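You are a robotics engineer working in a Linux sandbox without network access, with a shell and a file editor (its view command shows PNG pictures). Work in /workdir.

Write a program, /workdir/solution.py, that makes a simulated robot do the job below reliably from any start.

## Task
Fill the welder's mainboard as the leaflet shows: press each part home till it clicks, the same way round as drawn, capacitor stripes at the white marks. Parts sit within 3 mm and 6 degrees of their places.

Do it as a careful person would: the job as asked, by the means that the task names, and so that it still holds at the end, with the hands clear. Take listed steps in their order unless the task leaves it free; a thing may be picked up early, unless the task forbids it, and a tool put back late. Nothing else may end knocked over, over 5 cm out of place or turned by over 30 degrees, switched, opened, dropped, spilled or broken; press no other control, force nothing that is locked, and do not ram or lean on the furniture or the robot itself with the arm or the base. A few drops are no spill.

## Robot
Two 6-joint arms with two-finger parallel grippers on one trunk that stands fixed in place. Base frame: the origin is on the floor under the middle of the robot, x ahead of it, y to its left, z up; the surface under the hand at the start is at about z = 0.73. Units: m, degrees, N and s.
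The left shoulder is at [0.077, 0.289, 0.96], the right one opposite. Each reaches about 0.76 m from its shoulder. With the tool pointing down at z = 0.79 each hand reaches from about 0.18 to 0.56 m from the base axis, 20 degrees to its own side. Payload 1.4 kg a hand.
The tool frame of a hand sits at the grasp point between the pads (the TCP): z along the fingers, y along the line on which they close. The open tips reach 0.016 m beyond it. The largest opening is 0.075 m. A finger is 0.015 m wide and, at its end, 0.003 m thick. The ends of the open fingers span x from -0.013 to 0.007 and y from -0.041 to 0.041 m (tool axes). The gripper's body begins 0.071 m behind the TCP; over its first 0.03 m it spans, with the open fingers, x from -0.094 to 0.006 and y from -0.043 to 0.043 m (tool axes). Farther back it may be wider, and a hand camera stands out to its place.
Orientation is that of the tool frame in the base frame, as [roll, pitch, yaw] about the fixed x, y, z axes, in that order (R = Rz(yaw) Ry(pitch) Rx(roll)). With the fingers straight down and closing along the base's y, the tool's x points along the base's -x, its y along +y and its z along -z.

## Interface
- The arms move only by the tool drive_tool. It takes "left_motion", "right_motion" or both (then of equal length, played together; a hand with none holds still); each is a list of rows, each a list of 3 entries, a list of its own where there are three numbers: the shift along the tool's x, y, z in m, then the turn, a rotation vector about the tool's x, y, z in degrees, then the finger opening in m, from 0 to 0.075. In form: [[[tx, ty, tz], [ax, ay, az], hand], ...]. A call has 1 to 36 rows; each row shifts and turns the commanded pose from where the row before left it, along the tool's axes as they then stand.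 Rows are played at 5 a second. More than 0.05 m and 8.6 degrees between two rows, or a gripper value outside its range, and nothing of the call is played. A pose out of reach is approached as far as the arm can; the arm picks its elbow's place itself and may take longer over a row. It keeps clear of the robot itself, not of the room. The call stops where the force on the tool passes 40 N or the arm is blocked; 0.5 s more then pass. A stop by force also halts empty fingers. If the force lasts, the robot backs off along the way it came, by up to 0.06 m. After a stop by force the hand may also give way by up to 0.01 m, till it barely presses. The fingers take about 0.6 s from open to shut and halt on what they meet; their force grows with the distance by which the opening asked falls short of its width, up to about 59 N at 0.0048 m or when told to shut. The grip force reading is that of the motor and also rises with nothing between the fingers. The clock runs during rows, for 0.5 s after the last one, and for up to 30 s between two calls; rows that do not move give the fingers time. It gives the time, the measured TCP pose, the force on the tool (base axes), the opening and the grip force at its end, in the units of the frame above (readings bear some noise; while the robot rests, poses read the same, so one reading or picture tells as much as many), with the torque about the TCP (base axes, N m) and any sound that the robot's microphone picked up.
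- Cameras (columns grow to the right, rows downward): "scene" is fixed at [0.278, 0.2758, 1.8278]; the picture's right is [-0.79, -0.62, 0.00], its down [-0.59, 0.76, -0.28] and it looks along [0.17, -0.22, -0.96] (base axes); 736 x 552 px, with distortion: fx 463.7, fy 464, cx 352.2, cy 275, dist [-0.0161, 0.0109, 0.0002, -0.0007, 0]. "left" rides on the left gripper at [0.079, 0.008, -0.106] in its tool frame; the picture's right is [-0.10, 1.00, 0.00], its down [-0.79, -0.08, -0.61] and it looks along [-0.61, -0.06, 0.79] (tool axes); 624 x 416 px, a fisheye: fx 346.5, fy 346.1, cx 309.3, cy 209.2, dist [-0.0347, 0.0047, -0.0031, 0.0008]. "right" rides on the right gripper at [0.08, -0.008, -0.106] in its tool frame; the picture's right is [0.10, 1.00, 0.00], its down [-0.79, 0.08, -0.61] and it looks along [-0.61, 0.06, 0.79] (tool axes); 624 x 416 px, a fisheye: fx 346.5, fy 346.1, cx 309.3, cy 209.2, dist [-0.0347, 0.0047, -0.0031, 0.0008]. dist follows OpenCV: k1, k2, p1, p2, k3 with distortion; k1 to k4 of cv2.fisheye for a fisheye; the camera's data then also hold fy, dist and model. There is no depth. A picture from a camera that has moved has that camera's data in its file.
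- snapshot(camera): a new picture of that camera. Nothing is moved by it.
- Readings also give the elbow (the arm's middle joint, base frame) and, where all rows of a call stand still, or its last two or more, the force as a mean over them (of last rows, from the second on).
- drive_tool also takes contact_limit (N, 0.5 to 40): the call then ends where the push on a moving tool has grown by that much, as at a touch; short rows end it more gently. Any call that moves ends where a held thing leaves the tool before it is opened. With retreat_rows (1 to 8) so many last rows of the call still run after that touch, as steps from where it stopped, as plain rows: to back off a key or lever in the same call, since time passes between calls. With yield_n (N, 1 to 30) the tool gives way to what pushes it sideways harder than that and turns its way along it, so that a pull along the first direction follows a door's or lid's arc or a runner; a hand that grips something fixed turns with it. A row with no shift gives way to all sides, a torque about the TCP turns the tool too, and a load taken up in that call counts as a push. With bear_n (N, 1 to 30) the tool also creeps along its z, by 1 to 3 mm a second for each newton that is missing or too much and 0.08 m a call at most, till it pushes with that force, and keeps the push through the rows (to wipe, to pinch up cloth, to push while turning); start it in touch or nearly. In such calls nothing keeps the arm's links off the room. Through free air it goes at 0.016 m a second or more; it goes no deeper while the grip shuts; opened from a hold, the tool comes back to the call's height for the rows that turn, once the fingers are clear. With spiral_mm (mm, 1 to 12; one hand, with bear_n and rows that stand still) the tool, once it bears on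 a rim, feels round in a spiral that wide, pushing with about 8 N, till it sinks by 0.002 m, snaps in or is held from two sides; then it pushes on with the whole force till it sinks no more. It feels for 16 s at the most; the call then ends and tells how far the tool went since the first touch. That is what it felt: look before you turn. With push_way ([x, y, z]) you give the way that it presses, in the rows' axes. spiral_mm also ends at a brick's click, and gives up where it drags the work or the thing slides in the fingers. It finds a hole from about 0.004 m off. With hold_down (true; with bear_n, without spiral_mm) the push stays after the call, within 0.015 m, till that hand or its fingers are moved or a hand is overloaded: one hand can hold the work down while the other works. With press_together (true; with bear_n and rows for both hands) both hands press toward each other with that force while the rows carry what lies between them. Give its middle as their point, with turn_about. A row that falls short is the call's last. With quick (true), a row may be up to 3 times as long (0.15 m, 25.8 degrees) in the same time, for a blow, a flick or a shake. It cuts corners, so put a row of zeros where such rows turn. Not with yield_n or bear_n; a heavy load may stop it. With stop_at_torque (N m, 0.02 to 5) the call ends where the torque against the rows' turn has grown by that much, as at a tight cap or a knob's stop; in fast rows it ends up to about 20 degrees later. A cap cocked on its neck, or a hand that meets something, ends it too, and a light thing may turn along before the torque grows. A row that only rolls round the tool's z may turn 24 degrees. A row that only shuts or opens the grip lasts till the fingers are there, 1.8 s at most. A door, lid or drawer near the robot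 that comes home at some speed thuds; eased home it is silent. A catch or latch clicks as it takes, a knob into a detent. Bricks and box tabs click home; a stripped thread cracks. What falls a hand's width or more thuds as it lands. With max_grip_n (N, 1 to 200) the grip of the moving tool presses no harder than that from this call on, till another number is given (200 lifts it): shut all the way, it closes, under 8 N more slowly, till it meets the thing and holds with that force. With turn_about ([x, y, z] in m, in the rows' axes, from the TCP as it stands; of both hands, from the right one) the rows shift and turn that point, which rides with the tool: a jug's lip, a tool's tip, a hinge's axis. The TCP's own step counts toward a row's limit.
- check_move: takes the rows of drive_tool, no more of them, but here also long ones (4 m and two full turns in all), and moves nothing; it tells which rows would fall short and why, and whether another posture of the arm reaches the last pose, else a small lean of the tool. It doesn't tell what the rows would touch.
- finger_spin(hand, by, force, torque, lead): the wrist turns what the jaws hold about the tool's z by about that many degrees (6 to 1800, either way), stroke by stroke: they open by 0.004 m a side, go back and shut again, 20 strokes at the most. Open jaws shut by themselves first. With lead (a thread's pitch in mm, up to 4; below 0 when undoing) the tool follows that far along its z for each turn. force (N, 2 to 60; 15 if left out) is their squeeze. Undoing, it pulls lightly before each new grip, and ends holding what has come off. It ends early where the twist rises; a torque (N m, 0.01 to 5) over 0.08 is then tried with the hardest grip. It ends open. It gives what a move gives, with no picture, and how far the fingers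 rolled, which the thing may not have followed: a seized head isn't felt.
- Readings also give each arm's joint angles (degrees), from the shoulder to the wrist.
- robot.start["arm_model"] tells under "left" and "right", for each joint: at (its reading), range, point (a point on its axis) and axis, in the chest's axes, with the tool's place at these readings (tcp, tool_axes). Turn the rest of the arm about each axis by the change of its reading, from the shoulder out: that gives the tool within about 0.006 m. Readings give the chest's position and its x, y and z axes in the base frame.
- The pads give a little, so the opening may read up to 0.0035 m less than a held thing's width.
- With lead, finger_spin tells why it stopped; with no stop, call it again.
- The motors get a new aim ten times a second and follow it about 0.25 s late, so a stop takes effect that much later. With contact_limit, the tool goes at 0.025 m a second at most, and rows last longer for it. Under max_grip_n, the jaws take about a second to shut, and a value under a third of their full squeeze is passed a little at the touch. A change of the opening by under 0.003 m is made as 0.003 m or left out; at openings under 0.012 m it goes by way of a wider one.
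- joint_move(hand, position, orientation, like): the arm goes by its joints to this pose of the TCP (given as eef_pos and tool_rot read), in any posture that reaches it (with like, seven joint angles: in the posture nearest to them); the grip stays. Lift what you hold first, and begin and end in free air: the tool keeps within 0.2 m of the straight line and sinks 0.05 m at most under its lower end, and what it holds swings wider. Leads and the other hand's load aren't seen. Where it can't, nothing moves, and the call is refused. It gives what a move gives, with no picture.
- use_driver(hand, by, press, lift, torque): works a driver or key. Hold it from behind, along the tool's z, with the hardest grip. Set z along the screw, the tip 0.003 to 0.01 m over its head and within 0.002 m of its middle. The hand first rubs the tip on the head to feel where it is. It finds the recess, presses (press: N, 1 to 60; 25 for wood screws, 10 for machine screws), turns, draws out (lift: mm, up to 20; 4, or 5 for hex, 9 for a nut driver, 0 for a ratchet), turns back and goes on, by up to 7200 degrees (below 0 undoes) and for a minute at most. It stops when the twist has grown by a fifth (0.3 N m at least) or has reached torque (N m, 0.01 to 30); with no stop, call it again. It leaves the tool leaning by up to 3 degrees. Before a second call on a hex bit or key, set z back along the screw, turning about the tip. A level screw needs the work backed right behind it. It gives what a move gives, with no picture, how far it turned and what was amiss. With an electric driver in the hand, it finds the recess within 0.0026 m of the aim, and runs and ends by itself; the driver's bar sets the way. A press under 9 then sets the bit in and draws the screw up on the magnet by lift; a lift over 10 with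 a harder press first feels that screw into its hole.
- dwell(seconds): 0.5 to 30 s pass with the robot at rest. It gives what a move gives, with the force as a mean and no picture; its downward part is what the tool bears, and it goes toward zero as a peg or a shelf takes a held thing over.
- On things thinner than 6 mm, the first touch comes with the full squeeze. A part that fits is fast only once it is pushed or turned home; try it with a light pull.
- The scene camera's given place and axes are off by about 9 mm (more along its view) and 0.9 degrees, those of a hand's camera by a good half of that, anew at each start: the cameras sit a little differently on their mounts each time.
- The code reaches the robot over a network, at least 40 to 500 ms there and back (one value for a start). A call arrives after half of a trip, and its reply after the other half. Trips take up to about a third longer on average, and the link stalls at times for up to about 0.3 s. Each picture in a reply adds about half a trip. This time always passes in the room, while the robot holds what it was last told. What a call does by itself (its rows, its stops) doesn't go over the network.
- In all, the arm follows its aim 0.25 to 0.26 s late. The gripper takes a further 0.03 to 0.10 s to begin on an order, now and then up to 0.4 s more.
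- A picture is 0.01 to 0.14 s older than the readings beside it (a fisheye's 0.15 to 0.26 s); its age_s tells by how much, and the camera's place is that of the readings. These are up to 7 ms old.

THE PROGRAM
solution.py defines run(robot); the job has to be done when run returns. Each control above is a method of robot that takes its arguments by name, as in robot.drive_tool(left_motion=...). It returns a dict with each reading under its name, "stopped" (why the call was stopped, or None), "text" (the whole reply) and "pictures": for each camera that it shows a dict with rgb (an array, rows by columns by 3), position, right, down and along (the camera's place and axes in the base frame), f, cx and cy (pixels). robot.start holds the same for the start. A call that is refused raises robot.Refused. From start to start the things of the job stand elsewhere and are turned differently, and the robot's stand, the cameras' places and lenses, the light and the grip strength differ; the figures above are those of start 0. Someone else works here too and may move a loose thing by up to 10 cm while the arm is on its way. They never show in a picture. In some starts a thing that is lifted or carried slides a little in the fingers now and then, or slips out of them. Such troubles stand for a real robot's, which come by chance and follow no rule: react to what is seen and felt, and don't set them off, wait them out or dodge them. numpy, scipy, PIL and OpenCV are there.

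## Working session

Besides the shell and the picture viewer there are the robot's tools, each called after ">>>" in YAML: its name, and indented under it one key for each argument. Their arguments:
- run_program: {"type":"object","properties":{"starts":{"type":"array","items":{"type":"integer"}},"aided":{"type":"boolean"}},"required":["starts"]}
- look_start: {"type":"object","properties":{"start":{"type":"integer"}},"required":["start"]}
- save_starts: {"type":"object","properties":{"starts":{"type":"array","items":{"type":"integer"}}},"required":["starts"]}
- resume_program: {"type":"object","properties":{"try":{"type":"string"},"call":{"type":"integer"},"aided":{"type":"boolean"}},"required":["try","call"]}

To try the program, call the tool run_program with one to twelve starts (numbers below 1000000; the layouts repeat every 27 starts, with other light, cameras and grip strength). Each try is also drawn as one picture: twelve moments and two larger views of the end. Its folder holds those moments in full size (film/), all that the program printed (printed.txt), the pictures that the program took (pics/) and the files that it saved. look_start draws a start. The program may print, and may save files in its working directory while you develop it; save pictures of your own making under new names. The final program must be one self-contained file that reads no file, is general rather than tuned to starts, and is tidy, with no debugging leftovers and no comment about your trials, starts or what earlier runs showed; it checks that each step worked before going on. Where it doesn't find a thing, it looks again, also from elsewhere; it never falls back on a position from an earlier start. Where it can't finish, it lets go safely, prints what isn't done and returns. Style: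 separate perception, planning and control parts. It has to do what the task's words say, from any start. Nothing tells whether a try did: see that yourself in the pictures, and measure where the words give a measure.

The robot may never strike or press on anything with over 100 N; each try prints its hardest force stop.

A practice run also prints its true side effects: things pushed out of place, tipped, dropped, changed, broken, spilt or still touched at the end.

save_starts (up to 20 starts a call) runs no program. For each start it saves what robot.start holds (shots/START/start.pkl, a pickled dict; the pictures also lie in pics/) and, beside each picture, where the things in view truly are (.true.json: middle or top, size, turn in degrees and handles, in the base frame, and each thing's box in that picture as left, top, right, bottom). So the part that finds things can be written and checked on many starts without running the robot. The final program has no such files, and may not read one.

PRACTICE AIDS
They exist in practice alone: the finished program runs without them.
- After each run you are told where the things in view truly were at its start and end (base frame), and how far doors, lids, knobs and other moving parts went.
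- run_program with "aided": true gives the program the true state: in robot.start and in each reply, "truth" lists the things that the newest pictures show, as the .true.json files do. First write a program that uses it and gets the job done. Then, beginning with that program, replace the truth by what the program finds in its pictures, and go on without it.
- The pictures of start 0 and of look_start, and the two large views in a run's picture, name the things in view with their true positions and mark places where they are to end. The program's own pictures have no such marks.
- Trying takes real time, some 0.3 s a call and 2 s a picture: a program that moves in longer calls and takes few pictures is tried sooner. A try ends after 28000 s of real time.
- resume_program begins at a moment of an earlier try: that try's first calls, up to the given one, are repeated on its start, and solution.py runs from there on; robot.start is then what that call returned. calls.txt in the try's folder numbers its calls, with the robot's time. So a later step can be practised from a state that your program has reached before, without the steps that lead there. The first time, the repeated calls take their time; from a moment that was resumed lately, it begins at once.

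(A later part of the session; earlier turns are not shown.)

View /tmp/a.png

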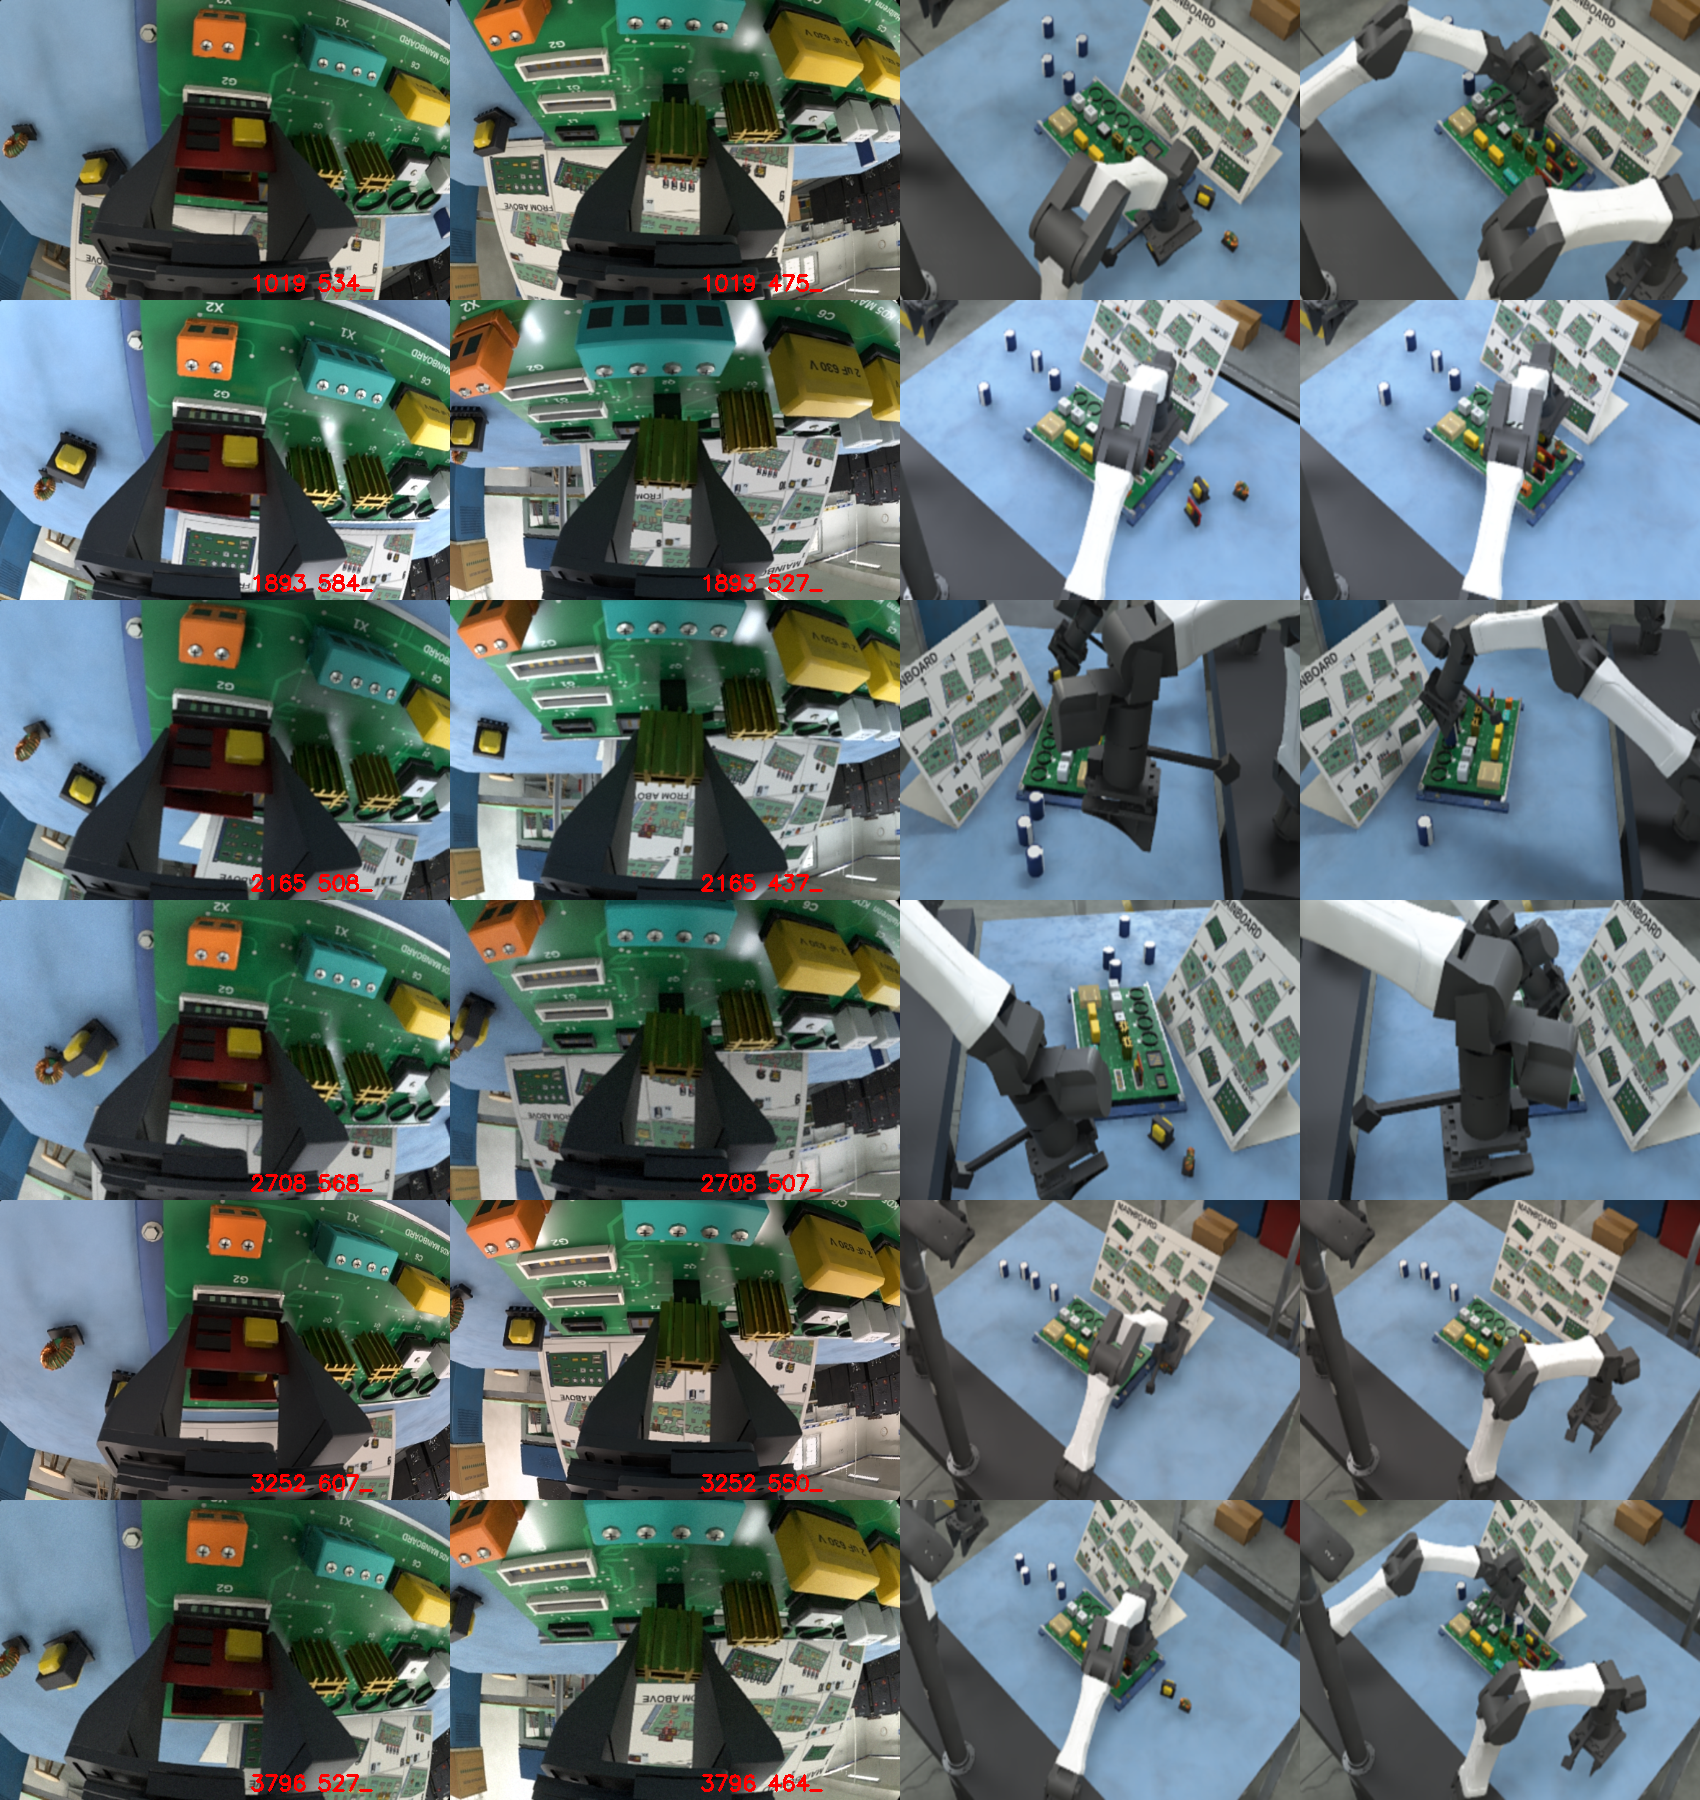

